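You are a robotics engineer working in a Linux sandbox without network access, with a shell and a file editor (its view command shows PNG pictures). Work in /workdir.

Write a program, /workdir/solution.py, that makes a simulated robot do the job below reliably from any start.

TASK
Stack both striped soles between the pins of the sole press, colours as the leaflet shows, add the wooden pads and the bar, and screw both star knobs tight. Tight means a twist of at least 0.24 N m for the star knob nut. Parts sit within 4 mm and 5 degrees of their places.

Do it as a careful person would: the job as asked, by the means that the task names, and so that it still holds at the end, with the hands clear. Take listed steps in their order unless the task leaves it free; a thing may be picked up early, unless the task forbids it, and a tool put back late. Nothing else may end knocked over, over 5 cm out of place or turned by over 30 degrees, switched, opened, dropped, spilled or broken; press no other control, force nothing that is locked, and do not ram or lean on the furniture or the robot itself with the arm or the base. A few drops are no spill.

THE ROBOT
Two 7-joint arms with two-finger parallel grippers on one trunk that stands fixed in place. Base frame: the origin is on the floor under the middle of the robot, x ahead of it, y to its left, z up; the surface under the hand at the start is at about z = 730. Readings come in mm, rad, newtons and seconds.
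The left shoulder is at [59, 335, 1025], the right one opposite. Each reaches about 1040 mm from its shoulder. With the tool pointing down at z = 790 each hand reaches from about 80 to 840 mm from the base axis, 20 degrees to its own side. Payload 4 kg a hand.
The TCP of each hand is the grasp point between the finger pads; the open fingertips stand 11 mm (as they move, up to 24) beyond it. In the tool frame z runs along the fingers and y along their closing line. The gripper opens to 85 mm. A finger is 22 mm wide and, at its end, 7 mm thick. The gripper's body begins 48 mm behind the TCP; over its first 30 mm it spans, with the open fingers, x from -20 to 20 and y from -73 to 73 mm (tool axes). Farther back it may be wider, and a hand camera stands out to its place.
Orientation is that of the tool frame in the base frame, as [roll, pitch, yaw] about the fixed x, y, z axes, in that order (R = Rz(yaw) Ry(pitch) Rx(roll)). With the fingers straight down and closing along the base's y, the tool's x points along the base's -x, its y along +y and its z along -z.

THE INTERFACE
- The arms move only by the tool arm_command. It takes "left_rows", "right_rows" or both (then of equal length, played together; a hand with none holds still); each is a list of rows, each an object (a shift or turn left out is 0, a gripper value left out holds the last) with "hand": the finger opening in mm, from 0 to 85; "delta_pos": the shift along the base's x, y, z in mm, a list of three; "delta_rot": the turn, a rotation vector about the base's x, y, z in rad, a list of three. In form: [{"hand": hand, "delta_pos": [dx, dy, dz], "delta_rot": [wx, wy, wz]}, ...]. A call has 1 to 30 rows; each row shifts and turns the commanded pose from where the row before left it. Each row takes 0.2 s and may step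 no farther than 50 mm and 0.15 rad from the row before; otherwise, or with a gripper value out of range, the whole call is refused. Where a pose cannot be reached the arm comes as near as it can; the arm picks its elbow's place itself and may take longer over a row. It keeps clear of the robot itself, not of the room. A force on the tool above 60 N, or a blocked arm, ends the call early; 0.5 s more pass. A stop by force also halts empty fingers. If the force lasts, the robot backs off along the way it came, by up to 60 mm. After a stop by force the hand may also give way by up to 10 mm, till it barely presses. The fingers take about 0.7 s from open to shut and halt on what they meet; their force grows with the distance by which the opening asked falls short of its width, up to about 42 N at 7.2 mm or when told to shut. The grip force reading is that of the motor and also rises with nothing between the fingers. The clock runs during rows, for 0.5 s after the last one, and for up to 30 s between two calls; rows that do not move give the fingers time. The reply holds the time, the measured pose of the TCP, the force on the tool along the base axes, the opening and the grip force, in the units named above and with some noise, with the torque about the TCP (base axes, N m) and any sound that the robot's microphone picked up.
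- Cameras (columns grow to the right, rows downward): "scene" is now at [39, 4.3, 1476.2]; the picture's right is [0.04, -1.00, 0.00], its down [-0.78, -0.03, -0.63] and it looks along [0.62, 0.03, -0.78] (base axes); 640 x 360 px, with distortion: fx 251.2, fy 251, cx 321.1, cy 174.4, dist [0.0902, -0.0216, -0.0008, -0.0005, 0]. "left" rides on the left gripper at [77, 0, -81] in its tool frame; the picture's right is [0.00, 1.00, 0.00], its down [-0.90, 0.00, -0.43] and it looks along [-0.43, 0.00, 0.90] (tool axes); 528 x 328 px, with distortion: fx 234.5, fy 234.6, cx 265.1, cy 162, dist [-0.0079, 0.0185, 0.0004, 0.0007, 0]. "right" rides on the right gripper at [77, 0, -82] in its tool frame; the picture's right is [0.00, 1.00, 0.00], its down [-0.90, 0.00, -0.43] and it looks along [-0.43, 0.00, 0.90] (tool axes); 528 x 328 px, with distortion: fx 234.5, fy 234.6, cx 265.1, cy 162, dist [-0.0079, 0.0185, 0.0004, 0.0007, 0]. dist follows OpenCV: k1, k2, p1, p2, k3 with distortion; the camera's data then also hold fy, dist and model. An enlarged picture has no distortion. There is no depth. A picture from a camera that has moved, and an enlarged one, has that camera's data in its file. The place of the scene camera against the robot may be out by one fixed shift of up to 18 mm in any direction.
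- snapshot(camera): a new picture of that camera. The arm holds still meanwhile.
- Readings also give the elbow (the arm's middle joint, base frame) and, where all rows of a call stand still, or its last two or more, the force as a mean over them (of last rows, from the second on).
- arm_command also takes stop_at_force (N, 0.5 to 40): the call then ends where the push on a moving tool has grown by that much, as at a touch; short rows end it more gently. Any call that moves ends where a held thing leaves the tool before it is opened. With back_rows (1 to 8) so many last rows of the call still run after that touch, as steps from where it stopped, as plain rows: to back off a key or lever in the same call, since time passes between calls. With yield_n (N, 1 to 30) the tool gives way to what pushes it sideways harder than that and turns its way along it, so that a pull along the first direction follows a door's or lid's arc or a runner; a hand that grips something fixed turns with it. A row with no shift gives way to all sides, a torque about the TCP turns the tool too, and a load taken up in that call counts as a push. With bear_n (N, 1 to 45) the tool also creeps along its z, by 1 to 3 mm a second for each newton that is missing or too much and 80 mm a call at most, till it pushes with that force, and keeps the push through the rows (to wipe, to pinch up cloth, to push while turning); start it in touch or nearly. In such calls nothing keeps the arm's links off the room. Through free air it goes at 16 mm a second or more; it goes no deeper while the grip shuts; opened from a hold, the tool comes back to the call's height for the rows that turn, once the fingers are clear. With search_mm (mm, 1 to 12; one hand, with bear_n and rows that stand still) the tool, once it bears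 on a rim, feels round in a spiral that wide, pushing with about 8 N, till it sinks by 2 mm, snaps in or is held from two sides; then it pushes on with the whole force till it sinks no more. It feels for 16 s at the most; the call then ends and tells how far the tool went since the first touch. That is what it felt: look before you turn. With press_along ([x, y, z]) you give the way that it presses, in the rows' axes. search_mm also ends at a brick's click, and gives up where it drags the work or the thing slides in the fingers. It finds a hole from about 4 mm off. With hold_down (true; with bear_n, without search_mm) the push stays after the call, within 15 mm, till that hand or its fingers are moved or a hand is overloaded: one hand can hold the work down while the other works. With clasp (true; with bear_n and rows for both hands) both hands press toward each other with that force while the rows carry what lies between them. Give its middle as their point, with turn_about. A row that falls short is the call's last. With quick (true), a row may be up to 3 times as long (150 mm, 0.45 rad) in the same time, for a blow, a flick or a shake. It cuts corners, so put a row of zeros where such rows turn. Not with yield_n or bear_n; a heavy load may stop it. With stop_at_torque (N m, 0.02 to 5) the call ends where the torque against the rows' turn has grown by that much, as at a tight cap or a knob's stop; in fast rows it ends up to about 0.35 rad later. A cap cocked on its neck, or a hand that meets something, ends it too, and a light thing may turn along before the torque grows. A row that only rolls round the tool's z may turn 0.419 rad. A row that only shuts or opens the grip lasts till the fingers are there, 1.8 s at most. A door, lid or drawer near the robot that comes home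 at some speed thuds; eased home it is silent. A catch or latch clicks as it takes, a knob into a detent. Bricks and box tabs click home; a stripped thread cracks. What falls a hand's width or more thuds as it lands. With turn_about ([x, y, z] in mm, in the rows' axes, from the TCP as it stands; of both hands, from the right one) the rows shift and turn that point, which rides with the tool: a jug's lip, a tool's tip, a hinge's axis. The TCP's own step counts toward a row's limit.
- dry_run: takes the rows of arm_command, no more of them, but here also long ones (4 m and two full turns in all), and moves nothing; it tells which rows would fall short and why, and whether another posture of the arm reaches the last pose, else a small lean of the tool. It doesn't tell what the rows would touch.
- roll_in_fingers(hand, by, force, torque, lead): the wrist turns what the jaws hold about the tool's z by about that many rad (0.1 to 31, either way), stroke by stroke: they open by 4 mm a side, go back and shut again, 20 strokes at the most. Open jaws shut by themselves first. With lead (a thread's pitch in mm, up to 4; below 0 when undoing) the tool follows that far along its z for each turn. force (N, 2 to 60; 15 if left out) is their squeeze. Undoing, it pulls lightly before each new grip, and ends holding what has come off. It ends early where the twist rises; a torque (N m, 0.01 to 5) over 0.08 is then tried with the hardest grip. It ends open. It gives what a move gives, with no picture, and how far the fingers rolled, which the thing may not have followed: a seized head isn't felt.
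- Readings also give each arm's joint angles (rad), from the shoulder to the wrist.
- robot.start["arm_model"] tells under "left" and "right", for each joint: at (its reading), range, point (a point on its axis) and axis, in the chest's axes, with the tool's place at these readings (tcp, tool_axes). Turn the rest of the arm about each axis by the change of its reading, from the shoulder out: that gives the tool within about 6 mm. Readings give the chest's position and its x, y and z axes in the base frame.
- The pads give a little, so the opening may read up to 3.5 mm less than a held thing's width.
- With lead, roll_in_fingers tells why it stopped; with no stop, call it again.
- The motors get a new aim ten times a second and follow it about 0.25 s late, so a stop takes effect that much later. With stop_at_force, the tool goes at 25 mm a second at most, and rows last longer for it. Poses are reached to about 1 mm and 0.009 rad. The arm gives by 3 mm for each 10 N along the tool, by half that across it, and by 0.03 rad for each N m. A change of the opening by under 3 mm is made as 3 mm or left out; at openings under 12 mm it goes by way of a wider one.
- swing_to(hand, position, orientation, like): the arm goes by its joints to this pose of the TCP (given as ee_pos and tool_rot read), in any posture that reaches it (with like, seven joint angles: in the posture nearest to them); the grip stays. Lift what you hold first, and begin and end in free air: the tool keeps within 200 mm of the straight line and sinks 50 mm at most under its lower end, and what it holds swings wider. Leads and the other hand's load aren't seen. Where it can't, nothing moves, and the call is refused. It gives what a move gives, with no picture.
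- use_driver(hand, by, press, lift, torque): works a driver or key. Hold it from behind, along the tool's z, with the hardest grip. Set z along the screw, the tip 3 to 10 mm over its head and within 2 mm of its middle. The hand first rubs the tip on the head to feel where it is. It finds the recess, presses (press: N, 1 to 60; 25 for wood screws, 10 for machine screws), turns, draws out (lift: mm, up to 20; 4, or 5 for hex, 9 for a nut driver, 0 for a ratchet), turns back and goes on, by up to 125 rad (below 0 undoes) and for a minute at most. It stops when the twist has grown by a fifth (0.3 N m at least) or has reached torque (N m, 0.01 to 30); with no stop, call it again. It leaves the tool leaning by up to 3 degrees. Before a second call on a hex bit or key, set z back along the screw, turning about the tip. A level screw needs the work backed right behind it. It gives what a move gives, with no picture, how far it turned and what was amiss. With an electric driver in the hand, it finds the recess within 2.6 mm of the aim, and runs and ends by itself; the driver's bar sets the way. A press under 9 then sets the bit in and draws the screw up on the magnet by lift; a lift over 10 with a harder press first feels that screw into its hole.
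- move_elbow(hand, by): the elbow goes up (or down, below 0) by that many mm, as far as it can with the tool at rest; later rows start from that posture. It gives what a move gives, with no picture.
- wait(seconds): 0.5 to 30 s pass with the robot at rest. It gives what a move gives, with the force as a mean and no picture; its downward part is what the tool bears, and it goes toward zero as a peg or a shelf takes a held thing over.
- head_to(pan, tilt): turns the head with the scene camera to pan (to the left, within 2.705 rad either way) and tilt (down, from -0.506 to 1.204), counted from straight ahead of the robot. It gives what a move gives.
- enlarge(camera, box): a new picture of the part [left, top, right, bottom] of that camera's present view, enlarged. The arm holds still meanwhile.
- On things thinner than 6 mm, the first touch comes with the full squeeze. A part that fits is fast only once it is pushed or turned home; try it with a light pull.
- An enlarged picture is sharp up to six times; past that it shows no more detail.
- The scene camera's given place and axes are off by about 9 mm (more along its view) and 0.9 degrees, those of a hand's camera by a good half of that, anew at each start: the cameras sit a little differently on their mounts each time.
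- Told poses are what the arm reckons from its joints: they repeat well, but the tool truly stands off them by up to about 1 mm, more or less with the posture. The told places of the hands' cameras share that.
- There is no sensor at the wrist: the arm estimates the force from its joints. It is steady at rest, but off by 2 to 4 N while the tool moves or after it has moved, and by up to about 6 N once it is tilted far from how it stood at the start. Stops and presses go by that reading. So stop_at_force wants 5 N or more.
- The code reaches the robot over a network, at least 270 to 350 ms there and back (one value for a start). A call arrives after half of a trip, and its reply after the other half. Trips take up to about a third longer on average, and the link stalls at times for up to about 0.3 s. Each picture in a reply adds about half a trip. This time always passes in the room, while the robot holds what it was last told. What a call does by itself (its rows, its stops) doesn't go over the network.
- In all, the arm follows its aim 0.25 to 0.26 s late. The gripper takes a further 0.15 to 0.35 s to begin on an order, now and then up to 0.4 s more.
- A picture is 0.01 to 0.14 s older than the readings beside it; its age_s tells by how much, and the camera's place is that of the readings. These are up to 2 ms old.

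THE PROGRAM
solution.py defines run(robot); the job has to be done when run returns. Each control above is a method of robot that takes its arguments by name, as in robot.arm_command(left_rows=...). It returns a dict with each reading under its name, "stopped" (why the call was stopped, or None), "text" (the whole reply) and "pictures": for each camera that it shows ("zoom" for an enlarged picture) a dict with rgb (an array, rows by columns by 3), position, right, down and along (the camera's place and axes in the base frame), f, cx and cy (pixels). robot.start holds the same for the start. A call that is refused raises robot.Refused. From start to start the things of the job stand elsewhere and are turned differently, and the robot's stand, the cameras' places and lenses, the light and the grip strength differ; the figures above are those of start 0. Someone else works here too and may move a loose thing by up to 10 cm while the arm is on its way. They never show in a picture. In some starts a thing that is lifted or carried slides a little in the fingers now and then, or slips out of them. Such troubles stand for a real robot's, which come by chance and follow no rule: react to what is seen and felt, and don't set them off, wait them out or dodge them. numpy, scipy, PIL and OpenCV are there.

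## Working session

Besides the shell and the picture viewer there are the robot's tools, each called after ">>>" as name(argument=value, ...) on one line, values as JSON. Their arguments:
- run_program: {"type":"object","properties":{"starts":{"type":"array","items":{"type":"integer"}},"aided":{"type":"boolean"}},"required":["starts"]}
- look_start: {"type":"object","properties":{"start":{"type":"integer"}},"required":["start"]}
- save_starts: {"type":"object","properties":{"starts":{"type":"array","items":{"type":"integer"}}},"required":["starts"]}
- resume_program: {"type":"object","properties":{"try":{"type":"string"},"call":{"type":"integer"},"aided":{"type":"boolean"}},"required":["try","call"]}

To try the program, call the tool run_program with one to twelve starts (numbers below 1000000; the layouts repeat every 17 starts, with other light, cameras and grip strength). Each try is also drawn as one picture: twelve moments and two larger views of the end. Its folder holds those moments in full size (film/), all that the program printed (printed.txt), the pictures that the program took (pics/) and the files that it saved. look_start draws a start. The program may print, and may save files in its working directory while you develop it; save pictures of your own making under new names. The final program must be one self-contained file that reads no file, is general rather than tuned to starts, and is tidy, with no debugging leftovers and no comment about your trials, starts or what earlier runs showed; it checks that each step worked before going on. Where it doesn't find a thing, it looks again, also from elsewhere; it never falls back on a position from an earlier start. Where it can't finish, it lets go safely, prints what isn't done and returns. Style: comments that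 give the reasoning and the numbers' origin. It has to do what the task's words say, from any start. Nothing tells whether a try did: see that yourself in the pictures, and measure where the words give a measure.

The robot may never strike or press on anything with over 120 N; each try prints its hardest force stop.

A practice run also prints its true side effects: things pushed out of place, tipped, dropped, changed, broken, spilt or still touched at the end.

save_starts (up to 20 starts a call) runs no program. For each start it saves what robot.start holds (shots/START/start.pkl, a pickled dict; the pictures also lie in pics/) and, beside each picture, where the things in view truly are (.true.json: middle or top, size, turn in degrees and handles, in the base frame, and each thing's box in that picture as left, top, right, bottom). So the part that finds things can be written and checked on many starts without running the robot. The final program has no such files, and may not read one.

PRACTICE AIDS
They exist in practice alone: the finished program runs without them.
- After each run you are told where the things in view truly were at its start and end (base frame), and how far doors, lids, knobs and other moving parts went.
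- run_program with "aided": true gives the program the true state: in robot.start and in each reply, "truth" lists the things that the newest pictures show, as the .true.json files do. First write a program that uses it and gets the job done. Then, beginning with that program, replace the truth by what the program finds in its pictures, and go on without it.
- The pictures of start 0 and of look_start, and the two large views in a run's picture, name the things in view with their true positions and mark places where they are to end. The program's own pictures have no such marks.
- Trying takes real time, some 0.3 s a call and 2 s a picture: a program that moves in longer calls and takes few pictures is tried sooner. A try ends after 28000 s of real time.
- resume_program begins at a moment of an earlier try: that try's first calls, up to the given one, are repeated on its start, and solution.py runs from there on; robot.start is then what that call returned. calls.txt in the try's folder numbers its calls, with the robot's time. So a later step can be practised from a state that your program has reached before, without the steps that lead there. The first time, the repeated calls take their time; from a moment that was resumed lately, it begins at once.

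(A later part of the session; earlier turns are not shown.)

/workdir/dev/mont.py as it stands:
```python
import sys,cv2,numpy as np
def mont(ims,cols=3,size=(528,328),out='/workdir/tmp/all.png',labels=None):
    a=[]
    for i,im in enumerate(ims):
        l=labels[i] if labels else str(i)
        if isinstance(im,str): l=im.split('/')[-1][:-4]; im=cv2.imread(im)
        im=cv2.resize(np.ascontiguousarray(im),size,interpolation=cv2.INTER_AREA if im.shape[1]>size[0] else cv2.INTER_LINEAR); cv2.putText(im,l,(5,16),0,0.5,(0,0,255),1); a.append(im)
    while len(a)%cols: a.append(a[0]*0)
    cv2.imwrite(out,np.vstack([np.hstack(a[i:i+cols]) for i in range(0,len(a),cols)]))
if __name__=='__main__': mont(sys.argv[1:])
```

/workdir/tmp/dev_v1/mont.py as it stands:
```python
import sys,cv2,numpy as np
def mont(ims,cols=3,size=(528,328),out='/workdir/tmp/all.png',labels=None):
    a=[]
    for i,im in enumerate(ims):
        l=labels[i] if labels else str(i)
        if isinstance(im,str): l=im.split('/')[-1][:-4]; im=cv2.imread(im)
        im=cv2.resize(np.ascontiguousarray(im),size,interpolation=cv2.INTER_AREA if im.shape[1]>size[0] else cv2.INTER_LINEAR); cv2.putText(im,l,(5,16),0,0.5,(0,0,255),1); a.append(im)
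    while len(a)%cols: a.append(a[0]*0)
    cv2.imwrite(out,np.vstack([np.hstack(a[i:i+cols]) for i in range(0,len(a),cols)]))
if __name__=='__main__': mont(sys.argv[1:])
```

```bash
cd /workdir; grep -n -A42 "^== right black layer" runs/032_start30/printed.txt | cut -c1-210 | head -48; ls runs/032_start30/o0[5-9]*; python dev/mont.py runs/032_start24/o280_over.jpg runs/032_start30/o299_over.jpg
```

```text
46:== right black layer at call 56 t 135
47-GRIP right black layer right hold [-23.2  -3.4  16.5] [-0.0, 0.0, -3.78] roll [ 0.  0. -0.] cpu 0.0 [-1.068, 0.267, -0.724, 1.817, 0.197, 1.134, -0.117]
48-      free [ 495.5 -467.4  748.4] [0.03, -0.99, 7.35] 0.82
49-  [60 t143] look right black layer sup 0.82 n3 [ 495.8 -467.4  748.9] [0.0, -0.01, 7.41] err [-0.2 -1.4  0.9] true yaw -82.0 tilt 0  | seat [ -53.4 -298.6   -0.2]
50-      free [ 496.  -467.8  748.3] [0.37, 0.09, 7.39] 0.94
51-  [62 t146] look right black layer sup 0.95 n3 [ 496.  -467.8  748.9] [0.0, -0.01, 7.36] err [ 0.  -1.8  0.9] true yaw -82.0 tilt 0  | seat [ -53.2 -299.    -0.2]
52-      reach [ 473.5 -474.1  765.4] [0.0, -0.01, 3.58] aside 0.0 room 5.9
53-  [68 t160] hand right black layer sup 1.00 n2 [ 550.7 -170.3  841. ] [-0.07, -0.46, -0.17] err [ 0.7 -2.3  0. ] true yaw -91.0 tilt 1 | hold [-23.6  -2.5  17.5] [0.0, 0.11, -3.51] gap 31.9 f 11.1 | seat [ 0
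54-  [70 t163] hand right black layer sup 0.94 n2 [ 550.7 -169.7  795.7] [-0.1, 0.03, -0.15] err [ 0.7 -1.7  0.7] true yaw -91.0 tilt 0 | hold [-23.6  -2.5  17.4] [0.0, 0.15, -3.55] gap 31.9 f 11.3 | seat [ 0.6
55-  [72 t165] hand right black layer sup 0.91 n2 [ 550.1 -168.7  796.2] [-0.09, 0.02, -0.08] err [ 1.1 -1.7  0.2] true yaw -91.0 tilt 0 | hold [-23.6  -2.4  17.4] [-0.0, 0.13, -3.63] gap 31.9 f 11.5 | seat [-0
56-  [74 t170] hand right black layer sup 0.72 n32 [ 549.8 -170.   752.6] [-0.22, -1.67, -1.08] err [ 0.9 -3.   2.6] true yaw -91.0 tilt 0 | hold [-23.4  -2.   15.8] [0.05, 1.84, -2.62] gap 31.9 f 11.3 | seat [
57-  [78 t176] look right black layer sup 0.83 n3 [ 549.2 -168.7  751.8] [1.42, -3.11, -0.45] err [ 0.4 -0.6  3.8] true yaw -91.0 tilt 0  | seat [-1.   0.2  2.9]
58-The right black layer: it does not sit in its place.
59-GRIP right black layer right hold [-21.5  -3.5  17.2] [0.13, 4.01, -3.78] roll [ 0.  0. -0.] cpu 0.0 [-0.042, 0.717, -0.606, 1.599, 0.468, 0.977, -0.78]
60-  [81 t179] look right black layer sup 0.74 n15 [ 549.  -169.1  752.8] [2.28, -4.19, -0.42] err [ 0.2 -1.   4.8] true yaw -91.0 tilt 0  | seat [-1.2 -0.2  3.9]
61-      free [ 549.7 -169.3  748.5] [0.58, -0.3, -0.81] 0.79
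62-  [83 t183] look right black layer sup 0.78 n15 [ 550.  -169.3  748.9] [0.0, -0.01, -0.75] err [ 1.  -1.3  0.9] true yaw -91.0 tilt 0  | seat [-0.2 -0.3 -0. ]
63-The right black layer: it has moved.
64-GRIP right black layer right hold [-24.9  -3.3  17.2] [-0.13, -4.01, -3.78] roll [ 0.  0. -0.] cpu 0.0 [-0.094, 0.71, -0.63, 1.623, 0.436, 0.937, -0.742]
65-      free [ 542.1 -168.3  747. ] [-1.87, 8.91, -0.6] 0.42
66-  [86 t187] look right black layer sup 0.74 n14 [ 549.  -169.   752.9] [2.36, -4.4, -0.36] err [ 0.2 -0.9  4.9] true yaw -91.0 tilt 0  | seat [-1.2 -0.1  4. ]
67-GRIP right black layer right hold [-24.9  -3.3  17.2] [-0.13, -4.01, -3.78] roll [ 0.  0. -0.] cpu 0.0 [-0.021, 0.672, -0.572, 1.682, 0.503, 0.871, -0.841]
68-      free [ 506.7 -121.   741.3] [-10.5, 1.32, -1.71] 0.57
69-  [88 t190] look right black layer sup 0.75 n14 [ 548.2 -168.8  753.2] [-0.25, -5.45, -0.95] err [-0.6 -0.8  5.2] true yaw -91.0 tilt 0  | seat [-2.   0.1  4.3]
70-      free [ 548.5 -169.1  750.4] [0.71, -2.84, -0.57] 0.86
71-  [90 t194] look right black layer sup 0.74 n3 [ 549.8 -169.5  748.9] [-0.0, -0.0, -0.79] err [ 0.8 -1.5  0.9] true yaw -91.0 tilt 0  | seat [-0.4 -0.6 -0. ]
72-The right black layer: it has moved.
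73-GRIP right black layer right hold [-26.5  -3.2  17.8] [-0.26, -8.02, -3.78] roll [ 0.  0. -0.] cpu 0.0 [0.014, 0.606, -0.527, 1.792, 0.564, 0.733, -0.925]
74-      free [ 458.4 -161.2  728.6] [14.71, 8.78, -17.01] 0.47
75-  [93 t197] look right black layer sup 0.74 n14 [ 548.6 -168.9  753.5] [0.21, -5.44, -0.61] err [-0.2 -0.8  5.5] true yaw -91.0 tilt 0  | seat [-1.6  0.1  4.6]
76-GRIP right black layer right hold [-26.5  -3.2  17.8] [-0.26, -8.02, -3.78] roll [ 0.  0. -0.] cpu 0.0 [0.012, 0.628, -0.534, 1.756, 0.543, 0.78, -0.906]
77-      free [ 536.8 -168.1  742.6] [-0.41, 9.09, 0.52] 0.39
78-  [95 t200] look right black layer sup 0.76 n14 [ 547.7 -169.1  752.3] [5.03, -5.82, -0.05] err [-1.  -0.9  4.4] true yaw -91.0 tilt 0  | seat [-2.5 -0.2  3.4]
79-      free [ 548.3 -169.1  750.4] [-0.24, -3.06, -0.87] 0.81
80-  [97 t203] look right black layer sup 0.70 n3 [ 549.9 -169.4  748.9] [-0.0, -0.0, -0.83] err [ 0.9 -1.4  0.9] true yaw -91.0 tilt 0  | seat [-0.3 -0.5 -0. ]
81-The right black layer: it has moved.
82-GRIP right black layer right hold [-28.2  -3.1  18.3] [-0.4, -12.03, -3.77] roll [ 0.  0. -0.] cpu 0.0 [-0.052, 0.564, -0.548, 1.911, 0.606, 0.555, -0.955]
83-      free [ 537.3 -168.   742.1] [-3.18, 9.49, -0.22] 0.40
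84-  [100 t207] look right black layer sup 0.75 n14 [ 547.8 -168.9  753.5] [3.14, -6.08, -0.74] err [-0.9 -0.7  5.5] true yaw -91.0 tilt 0  | seat [-2.4  0.1  4.6]
85-GRIP right black layer right hold [-28.2  -3.1  18.3] [-0.4, -12.03, -3.77] roll [ 0.  0. -0.] cpu 0.0 [0.023, 0.595, -0.531, 1.829, 0.634, 0.698, -1.002]
86-      free [ 506.  -120.6  741. ] [-7.4, 3.17, -0.71] 0.49
87-  [102 t210] look right black layer sup 0.75 n14 [ 547.  -168.8  752.4] [1.02, -6.89, -0.8] err [-1.6 -0.7  4.5] true yaw -91.0 tilt 0  | seat [-3.2  0.2  3.5]
88-      free [ 548.6 -169.   751.1] [-0.77, -3.72, -0.49] 0.77
runs/032_start30/o050_hand.jpg
runs/032_start30/o052_hand.jpg
runs/032_start30/o056_look.jpg
runs/032_start30/o060_look.jpg
runs/032_start30/o062_look.jpg
runs/032_start30/o068_hand.jpg
runs/032_start30/o070_hand.jpg
runs/032_start30/o072_hand.jpg
runs/032_start30/o074_hand.jpg
runs/032_start30/o078_look.jpg
runs/032_start30/o081_look.jpg
runs/032_start30/o083_look.jpg
runs/032_start30/o086_look.jpg
runs/032_start30/o088_look.jpg
runs/032_start30/o090_look.jpg
runs/032_start30/o093_look.jpg
runs/032_start30/o095_look.jpg
runs/032_start30/o097_look.jpg
```

View /workdir/tmp/all.png

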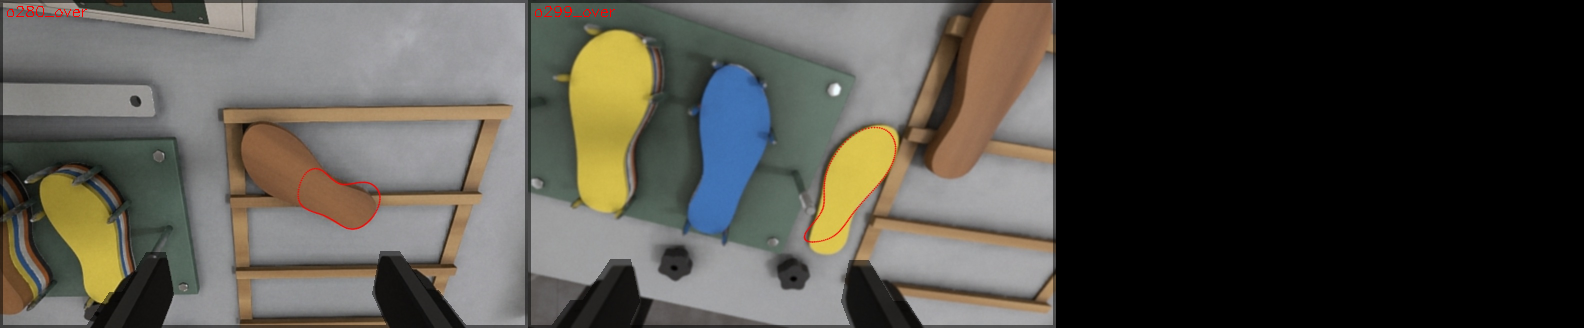

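```bash
cd /workdir && wc -l dev/*.py solution.py
```

```text
   221 dev/a_things.py
   263 dev/b_vision.py
    36 dev/base0.py
   290 dev/c_arm.py
   549 dev/d_job.py
   137 dev/e_debug.py
    17 dev/f_exp.py
    43 dev/f_lib.py
    51 dev/fit0.py
    48 dev/fit1.py
    15 dev/fk.py
    10 dev/mont.py
    23 dev/mv.py
    19 dev/off.py
    24 dev/t_fingers.py
    14 dev/t_gap.py
    17 dev/t_gap2.py
    16 dev/t_grip.py
    18 dev/t_scene.py
  1461 solution.py
  3272 total
```

```bash
cd /workdir && cat dev/a_things.py
```

```text
"""Stacks two striped soles in the sole press, adds the pads and the bar, and tightens both knobs.

Every thing is found by its outline: a coarse search in a picture redrawn as seen from above, then
a fit of the thing's edges to the picture. The clearances (0.8 mm at the pins and the studs) are
smaller than the errors of the told poses, so each part is lined up from a picture that shows both
the part in the fingers and the press: what is wrong with that camera's place then cancels.

Units are mm, rad and N. Poses are 4 x 4 matrices in the base frame.
"""
from collections import namedtuple
from dataclasses import dataclass
from itertools import product

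import cv2
import numpy as np
from scipy.interpolate import CubicSpline
from scipy.optimize import least_squares
from scipy.spatial.transform import Rotation


# ------------------------------------------------------------------------------------ poses

def shift(x=0.0, y=0.0, z=0.0):
    pose = np.eye(4)
    pose[:3, 3] = x, y, z
    return pose


def turn(x=0.0, y=0.0, z=0.0):
    """The turn given by a rotation vector."""
    pose = np.eye(4)
    pose[:3, :3] = Rotation.from_rotvec([x, y, z]).as_matrix()
    return pose


def inverse(pose):
    return np.linalg.inv(pose)


def apply(pose, points):
    return np.asarray(points, float) @ pose[:3, :3].T + pose[:3, 3]


def corners_of(low, high):
    return np.array(list(product(*zip(low, high))))


def rotvec(pose):
    return Rotation.from_matrix(pose[:3, :3]).as_rotvec()


def difference(a, b):
    """The shift and the turn that take pose a to pose b, in a's axes."""
    step = inverse(a) @ b
    return np.r_[step[:3, 3], rotvec(step)]


def stepped(pose, step):
    """The counterpart of difference."""
    return pose @ shift(*step[:3]) @ turn(*step[3:])


def yaw_of(pose):
    return np.arctan2(pose[1, 0], pose[0, 0])


def tilt_of(pose):
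    return np.arccos(np.clip(pose[2, 2], -1, 1))


def distance(a, b):
    return np.linalg.norm(a[:3, 3] - b[:3, 3])


def levelled(pose):
    return shift(*pose[:3, 3]) @ turn(z=yaw_of(pose))


def raised(pose, by):
    return shift(z=by) @ pose


def wrapped(angle, period=2 * np.pi):
    return (angle + period / 2) % period - period / 2


# ----------------------------------------------------------------------------------- things
# All sizes are measured from enlarged hand camera pictures taken from several sides. A thing's
# origin is the middle of its top face. The press has x toward the toes and y to the left.

TABLE_Z = 730.0
COLOURS = ("black", "orange", "white", "blue", "yellow")  # the leaflet's steps 2 to 6, bottom first
PLATE_SIZE, PLATE_HEIGHT, SLAT_HEIGHT = (188.0, 268.0), 12.0, 12.0
LAYER_HEIGHT, PAD_HEIGHT = 6.0, 14.0
SOLE_Y = 47.6  # each sole's middle lies this far to its side of the plate's middle
PIN_HEIGHT, PIN_RADIUS = 42.0, 3.0
RIGHT_PINS = ((-70.5, -67.1), (-70.0, -29.4), (32.9, -80.3), (36.7, -14.5), (69.1, -60.8), (72.5, -23.6))
STUD_Y, STUD_HEIGHT, STUD_RADIUS, STUD_PITCH = 116.0, 76.0, 4.0, 1.25  # M8
BAR_SIZE, BAR_HEIGHT, BAR_HOLE_RADIUS = (26.0, 262.0), 14.0, 4.75
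KNOB_HEIGHT, STAR_HEIGHT, KNOB_HOLE_RADIUS = 21.0, 13.5, 4.25
THREAD_LENGTH = 7.7  # a knob slides onto its stud up to this far from the bar
TIGHT = 0.24  # N m, from the task

# The right sole's outline, anticlockwise, x toward the toe; the left one is its mirror image.
SOLE_OUTLINE = np.array([
    (73.1, 16.6), (67.3, 23.2), (59.0, 27.0), (50.0, 28.9), (41.0, 29.4), (31.9, 28.5),
    (23.1, 26.5), (14.5, 23.8), (6.1, 20.7), (-2.3, 17.7), (-10.8, 15.3), (-19.5, 14.5),
    (-28.3, 15.3), (-37.0, 17.0), (-45.8, 18.9), (-55.0, 19.6), (-64.2, 17.3), (-71.3, 11.5),
    (-74.4, 3.2), (-74.3, -5.8), (-71.0, -13.7), (-64.6, -18.7), (-56.5, -21.0), (-47.8, -21.9),
    (-38.7, -22.2), (-29.7, -22.4), (-20.8, -23.2), (-12.0, -24.4), (-3.1, -25.8), (5.7, -27.4),
    (14.6, -28.8), (23.5, -29.4), (32.2, -28.9), (40.8, -27.2), (49.0, -24.1), (56.6, -19.8),
    (63.1, -14.4), (68.7, -8.1), (73.0, -0.4), (74.7, 8.1)])

# The columns of an outline, which has one row for each of its points.
POINT, OUTWARD, WALL, PAINTED = slice(0, 3), slice(3, 6), 6, 7


def outline(xy, wall, painted=False):
    """A closed edge with the material on its left, over a side wall that goes `wall` mm down."""
    along = np.roll(xy, -1, 0) - np.roll(xy, 1, 0)
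    along /= np.linalg.norm(along, axis=1, keepdims=True)
    one = np.ones(len(xy))
    return np.c_[xy, 0 * one, along[:, 1], -along[:, 0], 0 * one, wall * one, painted * one]


def sole_outline(side, wall, painted=False):
    corners = SOLE_OUTLINE if side < 0 else SOLE_OUTLINE[::-1] * [1, -1]
    curve = CubicSpline(np.arange(len(corners) + 1), np.r_[corners, corners[:1]], bc_type="periodic")
    return outline(curve(np.arange(0, len(corners), 0.25)), wall, painted)


def box_outline(size, wall, spacing):
    corners = np.array([(1, -1), (1, 1), (-1, 1), (-1, -1)]) * np.array(size) / 2
    sides = []
    for a, b in zip(corners, np.roll(corners, -1, 0)):
        length = np.linalg.norm(b - a)
        xy = np.linspace(a, b, max(int(length / spacing), 12))
        sides.append(outline(xy, wall)[1:-1])  # the corners are rounded
    return np.vstack(sides)


def hole_outline(y, radius):
    angle = np.linspace(2 * np.pi, 0, 24, endpoint=False)
    return outline(np.c_[radius * np.cos(angle), y + radius * np.sin(angle)], 0.0)


def knob_outline():
    angle = np.linspace(0, 2 * np.pi, 80, endpoint=False)
    radius = 16.7 + 1.75 * np.cos(5 * angle)  # five lobes, one of them on the x axis
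    star = outline(np.c_[radius * np.cos(angle), radius * np.sin(angle)], STAR_HEIGHT)
    return np.r_[star, hole_outline(0.0, KNOB_HOLE_RADIUS)]


def painted_sole(side):
    """The white line on the plate: 1.5 mm wide, just inside the sole's edge."""
    line = sole_outline(side, 0.0, painted=True)[::2]
    line[:, POINT] += [0, side * SOLE_Y, 0] - 0.75 * line[:, OUTWARD]
    return line


# place: the pose of the fingertips' middle, x along the pads; width: the thing's, between them;
# shut: the opening to ask for; leans, rolls: the turns of the hand that it allows, about the
# closing line and across it; offsets: the shifts along x that it allows.
Handle = namedtuple("Handle", "place width shut leans rolls offsets", defaults=((0.0,), (0.0,), (0.0,)))
# edges: its outline; spots: (x, y, colour) on its top; period: the turn after which it looks alike.
Thing = namedtuple("Thing", "name edges spots height period handle", defaults=(None,))


def sole_part(side, colour):
    """A pad or a layer. Both are taken at the waist, where there are no pins."""
    leans = np.linspace(-0.42, 0.42, 13)
    if colour == "wood":
        name, height = "pad", PAD_HEIGHT
        # Here the edges are parallel over the 22 mm of a finger, so that the grip cannot twist it.
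        handle = Handle(shift(-25.2, side * 3.2, 3.5 - height) @ turn(z=side * 0.066), 39.8, 0.0, leans)
    else:
        name, height = colour + " layer", LAYER_HEIGHT
        # Foam squeezes out of a shallow grip, so the tips go below its bottom, 3 mm clear of the
        # slat under its heel. On so thin a thing the jaws first shut with their full force, to
        # 28 mm. Asked for more than that, they spring back and may lose it; 28 mm gives 12 to 16 N.
        handle = Handle(shift(-23.2, side * 3.4, -1.5 - height) @ turn(z=side * 0.066), 39.8, 28.0, leans)
    spots = [(x, 0, colour) for x in (-55, -30, 0, 25, 50)]
    return Thing(("left " if side > 0 else "right ") + name, sole_outline(side, height), spots, height,
                 2 * np.pi, handle)


def squeezed(thing, gap):
    """The thing as it looks between fingers with that gap: foam gets narrower all along."""
    if not thing.handle.shut:
        return thing
    place, edges = thing.handle.place, thing.edges.copy()
    narrower = np.diag([1, min((gap - 0.5) / thing.handle.width, 1), 1, 1])
    edges[:, POINT] = apply(place @ narrower @ inverse(place), edges[:, POINT])
    return thing._replace(edges=edges)


PLATE_EDGES = box_outline(PLATE_SIZE, PLATE_HEIGHT, 5.0)
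PRESS_LINES = Thing("press", np.r_[painted_sole(1), painted_sole(-1)],
                    [(x, y, "green") for x in (-50, 50) for y in (-105, 0, 105)], PLATE_HEIGHT, 2 * np.pi)
PRESS = PRESS_LINES._replace(edges=np.r_[PLATE_EDGES, PRESS_LINES.edges])
# The bar lies behind the press, often beyond the reach of an upright hand.
BAR = Thing("bar", np.r_[box_outline(BAR_SIZE, BAR_HEIGHT, 3.0), hole_outline(STUD_Y, BAR_HOLE_RADIUS),
                         hole_outline(-STUD_Y, BAR_HOLE_RADIUS)],
            [(0, STUD_Y, "hole"), (0, -STUD_Y, "hole"), (0, 0, "grey")], BAR_HEIGHT, np.pi,
            Handle(shift(z=1.5 - BAR_HEIGHT) @ turn(z=np.pi / 2), BAR_SIZE[0], 0.0,
                   np.linspace(-0.64, 0.64, 9), np.linspace(-0.21, 0.21, 13), np.linspace(-36, 36, 7)))
# The pads close on the star's lobes, alike from all sides. The hand has to be upright, since it
# turns the knob about its own axis.
KNOB = Thing("knob", knob_outline(), [(x, y, "black") for x in (-7, 7) for y in (-7, 7)], KNOB_HEIGHT,
             2 * np.pi / 5, Handle(shift(z=1.5 - STAR_HEIGHT), 34.3, 0.0))


def press_tops():
    """Points on the upper edges of the press itself: what a hand from above may hit."""
    posts = [(x, side * y, PIN_HEIGHT, PIN_RADIUS) for x, y in RIGHT_PINS for side in (1, -1)]
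    posts += [(0, side * STUD_Y, STUD_HEIGHT, STUD_RADIUS) for side in (1, -1)]
    rims = [(x + radius * np.cos(angle), y + radius * np.sin(angle), z)
            for x, y, z, radius in posts for angle in np.arange(8) * np.pi / 4]
    return np.r_[PLATE_EDGES[:, POINT], rims]
```

```bash
cd /workdir && cat dev/b_vision.py
```

```text
# --------------------------------------------------------------------------------- pictures

def camera_pose(picture):
    pose = shift(*picture["position"])
    axes = np.c_[picture["right"], picture["down"], picture["along"]]
    pose[:3, :3] = Rotation.from_matrix(axes).as_matrix()
    return pose


def enlarged(robot, camera, pose, points):
    """A new picture, as much enlarged as still shows the points to the camera at that pose."""
    lens = robot.start["pictures"][camera]
    size = np.array(lens["rgb"].shape[1::-1], float)
    local = apply(inverse(pose), points)
    uv = np.clip(local[:, :2] / np.maximum(local[:, 2:], 1.0) * lens["f"] + [lens["cx"], lens["cy"]], 0, size)
    half = size / 2 * max(*(np.ptp(uv, axis=0) / size), 1 / 6)  # past six times there is no more detail
    middle = np.clip((uv.min(0) + uv.max(0)) / 2, half, size - half)
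    box = np.round(np.r_[middle - half, middle + half]).tolist()
    return robot.enlarge(camera=camera, box=box)["pictures"]["zoom"]


def around(thing, pose, margin):
    """The corners of a box round the thing."""
    x, y = np.abs(thing.edges[:, :2]).max(0) + margin
    return apply(pose, corners_of((-x, -y, -thing.height), (x, y, 0)))


def sample(image, uv):
    uv = uv.astype(np.float32)
    return cv2.remap(image, uv[..., 0], uv[..., 1], cv2.INTER_LINEAR, borderMode=cv2.BORDER_REPLICATE)


def greys(rgb):
    """The unsaturated, not too dark pixels: mostly the table."""
    pixels = rgb.reshape(-1, 3)
    chosen = (pixels.min(1) > 0.75 * pixels.max(1)) & (pixels.max(1) > 60)
    return pixels[chosen] if chosen.any() else pixels


def colour_cast(picture):
    grey = greys(cv2.GaussianBlur(picture["rgb"].astype(np.float32), (0, 0), 2))
    return np.median(grey / grey.mean(1, keepdims=True), 0)


class View:
    """An undistorted picture, the camera's pose, and the pixels that the own fingers hide."""

    def __init__(self, picture, pose, cast, blockers=()):
        self.rgb = (picture["rgb"] / cast).astype(np.float32)
        self.pose, self.f = pose, picture["f"]
        self.centre = np.array([picture["cx"], picture["cy"]])
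        self.smooth = cv2.GaussianBlur(self.rgb, (0, 0), 1.0)
        self.slope_v, self.slope_u = np.gradient(self.smooth, axis=(0, 1))
        self.grain = np.median(np.linalg.norm(self.slope_u, axis=2))
        # The table's brightness lies between these; floor, shadows and white things are grey too.
        self.table = np.percentile(greys(self.smooth).max(1), (50, 85))
        self.free = np.zeros(self.rgb.shape[:2], np.float32)
        self.free[3:-3, 3:-3] = 1
        for corners in blockers:
            cv2.fillConvexPoly(self.free, cv2.convexHull(self.project(corners).astype(np.int32)), 0)

    def local(self, points):
        return (points - self.pose[:3, 3]) @ self.pose[:3, :3]

    def project(self, points):
        local = self.local(points)
        return local[..., :2] / np.maximum(local[..., 2:], 1.0) * self.f + self.centre

    def pixel_size(self, points):
        return np.maximum(self.local(points)[..., 2], 1.0) / self.f

    def sees(self, uv):
        return sample(self.free, uv.reshape(len(uv), -1, 2)).reshape(uv.shape[:-1]) > 0.99


def colour_mask(rgb, colour, table):
    """Which pixels have the colour; `table` is the range of the table's brightness in that picture."""
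    hue, saturation, value = cv2.split(cv2.cvtColor(rgb, cv2.COLOR_RGB2HSV))
    if colour == "hole":  # a dark spot of some 10 mm, in a top view with 2 mm pixels
        return value < 0.8 * cv2.morphologyEx(value, cv2.MORPH_CLOSE, np.ones((8, 8), np.uint8))
    brownish = (12 < hue) & (hue < 39)
    # Orange and wood share their hue; their saturations are about 0.77 and 0.55.
    return {"black": (saturation < 0.3) & (value < 0.65 * table[1]),
            "white": (saturation < 0.17) & (value > 0.9 * table[0]),
            "grey": saturation < 0.25,
            "blue": (195 < hue) & (hue < 235) & (saturation > 0.4),
            "yellow": (40 < hue) & (hue < 70) & (saturation > 0.35),
            "orange": brownish & (saturation > 0.665),
            "wood": brownish & (0.35 < saturation) & (saturation <= 0.665),
            "green": (95 < hue) & (hue < 185) & (saturation > 0.09)}[colour]


# --------------------------------------------------------------------- fitting an outline

Edges = namedtuple("Edges", "points target normal pixel wall painted found")
Fit = namedtuple("Fit", "pose support")


def find_edges(view, edges, pose, reach):
    """Seeks the picture's edge within `reach` mm of each visible point of the outline."""
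    points, outward = edges[:, POINT], edges[:, OUTWARD]
    uv = view.project(apply(pose, points))
    along = view.project(apply(pose, points + 0.1 * np.cross([0, 0, 1], outward))) - uv
    along /= np.linalg.norm(along, axis=1, keepdims=True) + 1e-9
    normal = np.c_[-along[:, 1], along[:, 0]]
    pixel = view.pixel_size(apply(pose, points))
    # A side wall that faces the camera has two edges. Far apart, each is sought by itself; close
    # together, the one that is found may be either.
    foot = points - edges[:, [WALL]] * [0, 0, 1]
    wall = np.maximum(((view.project(apply(pose, foot)) - uv) * normal).sum(1), 0) * pixel
    apart = wall > 2 * reach + 3 * pixel
    wall[apart] = 0
    points = np.r_[points, foot[apart]]
    rows = np.r_[np.arange(len(edges)), np.flatnonzero(apart)]
    uv = view.project(apply(pose, points)) + (normal * (wall / pixel / 2)[:, None])[rows]
    span = ((reach + wall / 2) / pixel + 1.5)[rows]
    seen = view.sees(uv) & view.sees(uv - normal[rows] * span[:, None])
    if not seen.any():
        return None
    points, rows, uv, span = points[seen], rows[seen], uv[seen], span[seen]
    along, normal, painted = along[rows], normal[rows], edges[rows, PAINTED] > 0

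    offsets = np.linspace(-1, 1, 41) * span[:, None]
    line = uv[:, None] + normal[:, None] * offsets[..., None]
    slope = 0
    for aside in (-2, 0, 2):  # a mean along the edge, against the grain
        at = line + aside * along[:, None]
        slope += (sample(view.slope_u, at) * normal[:, None, [0]]
                  + sample(view.slope_v, at) * normal[:, None, [1]]) / 3
    brightness = sample(view.smooth, line).min(2)
    ridge = (brightness - brightness.min(1, keepdims=True)) / 3
    strength = np.where(painted[:, None], ridge, np.linalg.norm(slope, axis=2))
    before, middle, after = strength[:, :-2], strength[:, 1:-1], strength[:, 2:]
    # The faces are plain, so the first clear edge from the inside is the thing's own; later ones
    # belong to its shadow or to what lies behind it.
    least = np.maximum(np.where(painted, 0.9, 0.35) * strength.max(1), 2.0 * view.grain)
    peaks = (middle > before) & (middle >= after) & (middle > least[:, None])
    first = np.arange(len(rows)), peaks.argmax(1)
    bend = np.minimum(before[first] - 2 * middle[first] + after[first], -1e-6)
    between = np.clip((before[first] - after[first]) / (2 * bend), -1, 1)
    offset = offsets[:, 1:-1][first] + between * span / 20
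    target = uv + normal * offset[:, None]
    return Edges(points, target, normal, pixel[rows], wall[rows], painted, peaks.any(1) & view.sees(target))


def edge_misses(view, found, pose):
    """How far (mm) each edge lies outside the outline, and how a step of the pose changes that."""
    world = apply(pose, found.points)
    local = view.local(world)
    misses = ((found.target - view.project(world)) * found.normal).sum(1) * found.pixel
    misses -= found.wall * (misses > found.wall / 2)
    depthwise = -(found.normal * local[:, :2]).sum(1) / local[:, 2]
    by_shift = np.c_[found.normal, depthwise] @ view.pose[:3, :3].T @ pose[:3, :3]
    # Blur and glare make all edges of a thing seem a little further out or in: the last column.
    return misses, np.c_[by_shift, np.cross(found.points, by_shift), found.pixel * ~found.painted]


def shows_colour(view, thing, pose):
    """Whether most of the thing's top, as far as it is in view, has its colour."""
    spots = [spot for spot in thing.spots if spot[2] != "hole"]
    uv = view.project(apply(pose, [(x, y, 0) for x, y, _ in spots]))
    right = colour_mask(sample(view.smooth, uv[:, None]), spots[0][2], view.table)[:, 0]
    seen = view.sees(uv)
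    return 2 * (right & seen).sum() >= seen.sum()


def fit(views, thing, guess, spread, reach=6.0, locked=(0, 0, 0)):
    """Refines a pose. `spread` is how far the guess may be off: (xy, z, tilt, yaw).

    `locked` is an axis of the thing about which it cannot have turned. The support is the share
    of the visible outline that has an edge where it should.
    """
    xy, z, tilt, yaw = spread
    stiffness = np.diag(1 / np.array([xy, xy, z, tilt, tilt, yaw, 0.15]) ** 2)
    stiffness[3:6, 3:6] += np.outer(locked, locked) / 0.001 ** 2
    pose, swell = guess, 0.0
    for reach in np.r_[np.geomspace(reach, 1.0, 5), 1.0]:
        edges = [(view, found) for view in views if (found := find_edges(view, thing.edges, pose, reach))]
        if sum(len(found.points) for _, found in edges) < len(thing.edges) / 4:
            return Fit(guess, 0.0)
        found = Edges(*map(np.concatenate, zip(*(found for _, found in edges))))
        tolerance = np.sqrt((reach / 3) ** 2 + (0.5 * found.pixel) ** 2 + (found.wall / 3) ** 2)
        for _ in range(4):
            misses, slopes = map(np.concatenate, zip(*(edge_misses(*each, pose) for each in edges)))
            misses -= swell * slopes[:, 6]
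            weights = found.found / (tolerance ** 2 * (1 + (misses / tolerance) ** 2) ** 2)
            step = np.linalg.solve(
                slopes.T * weights @ slopes + stiffness,
                slopes.T * weights @ misses - stiffness @ np.r_[difference(guess, pose), swell])
            pose, swell = stepped(pose, step[:6]), swell + step[6]
    support = np.mean(found.found & (abs(misses) < 1.5 * tolerance))
    return Fit(pose, support * shows_colour(views[0], thing, pose))


# -------------------------------------------------------------------- searching a picture

def search(view, thing, plane, radius, count=4):
    """Poses, best first, at which the thing may lie with its top in the plane, near its origin."""
    step = 2.0
    size = int(np.abs(thing.edges[:, :2]).max() * 1.25 / step) + 2
    half = int(radius / step) + size
    ticks = np.arange(-half, half + 1) * step
    grid = apply(plane, np.stack(np.meshgrid(ticks, ticks, [0], indexing="ij"), -1)[:, :, 0])
    uv = view.project(grid)
    seen = view.sees(uv)
    if not seen.any():
        return []
    blur = max(0.4 * step / np.median(view.pixel_size(grid)[seen]), 0.6)
    top = sample(cv2.GaussianBlur(view.rgb, (0, 0), blur), uv)
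    masks = {colour: cv2.dilate((colour_mask(top, colour, view.table) & seen).astype(np.uint8), np.ones((3, 3)))
             for *_, colour in thing.spots}
    # Edge directions as doubled angles, so that light-on-dark and dark-on-light count alike, and
    # with their strength capped, so that a faint outline beats a few strong stray lines.
    slope_x, slope_y = np.gradient(np.log(top + 20), axis=(0, 1))
    field = ((slope_x + 1j * slope_y) ** 2).sum(2) * seen
    field /= abs(field) + 0.003
    field = cv2.GaussianBlur(np.dstack([field.real, field.imag]).astype(np.float32), (0, 0), 1.0)

    best = np.zeros((2 * (half - size) + 1,) * 2, np.float32)
    best_yaw = best.copy()
    for yaw in np.arange(-thing.period / 2, thing.period / 2, min(3.0 / (size * step), 0.1) * 1.6):
        facing = turn(z=yaw)
        cells = np.round(apply(facing, thing.edges[:, POINT])[:, :2] / step).astype(int) + size
        outward = apply(facing, thing.edges[:, OUTWARD])
        doubled = (outward[:, 0] + 1j * outward[:, 1]) ** 2 / len(cells)
        template = np.zeros((2 * size + 1, 2 * size + 1, 2), np.float32)
        np.add.at(template, tuple(cells.T), np.c_[doubled.real, doubled.imag])
        right_colour = 0.0
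        for x, y, colour in thing.spots:
            i, j = np.round(apply(facing, [x, y, 0])[:2] / step).astype(int) + size
            right_colour += masks[colour][i:i + len(best), j:j + len(best)] / len(thing.spots)
        score = cv2.matchTemplate(field, template, cv2.TM_CCORR) * right_colour ** 2 * (right_colour > 0.55)
        best_yaw[score > best] = yaw
        best = np.maximum(best, score)

    poses = []
    while len(poses) < count and best.max() > 0.12:
        i, j = np.unravel_index(best.argmax(), best.shape)
        poses.append(plane @ shift(ticks[i + size], ticks[j + size]) @ turn(z=best_yaw[i, j]))
        best[max(i - 6, 0):i + 7, max(j - 6, 0):j + 7] = 0
    return poses


# On a thing, 80 % and more of the outline has an edge; on shadows, slats or its mirror image, 55 %.
CLEAR_SUPPORT, GOOD_SUPPORT = 0.8, 0.68
PRESS_SUPPORT = 0.55  # its pins and studs hide a part of its lines; a wrong fit has 35 %
NOTHING = Fit(None, 0.0)


def best_of(fits):
    return max(fits, key=lambda found: found.support, default=NOTHING)


def seek(view, thing, planes, radius, spread):
    """The best fit of the thing about one of the planes; a clear one ends the search."""
    best = NOTHING
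    for plane in planes:
        best = best_of([best] + [fit([view], thing, pose, spread) for pose in search(view, thing, plane, radius)])
        if best.support >= CLEAR_SUPPORT:
            break
    return best
```

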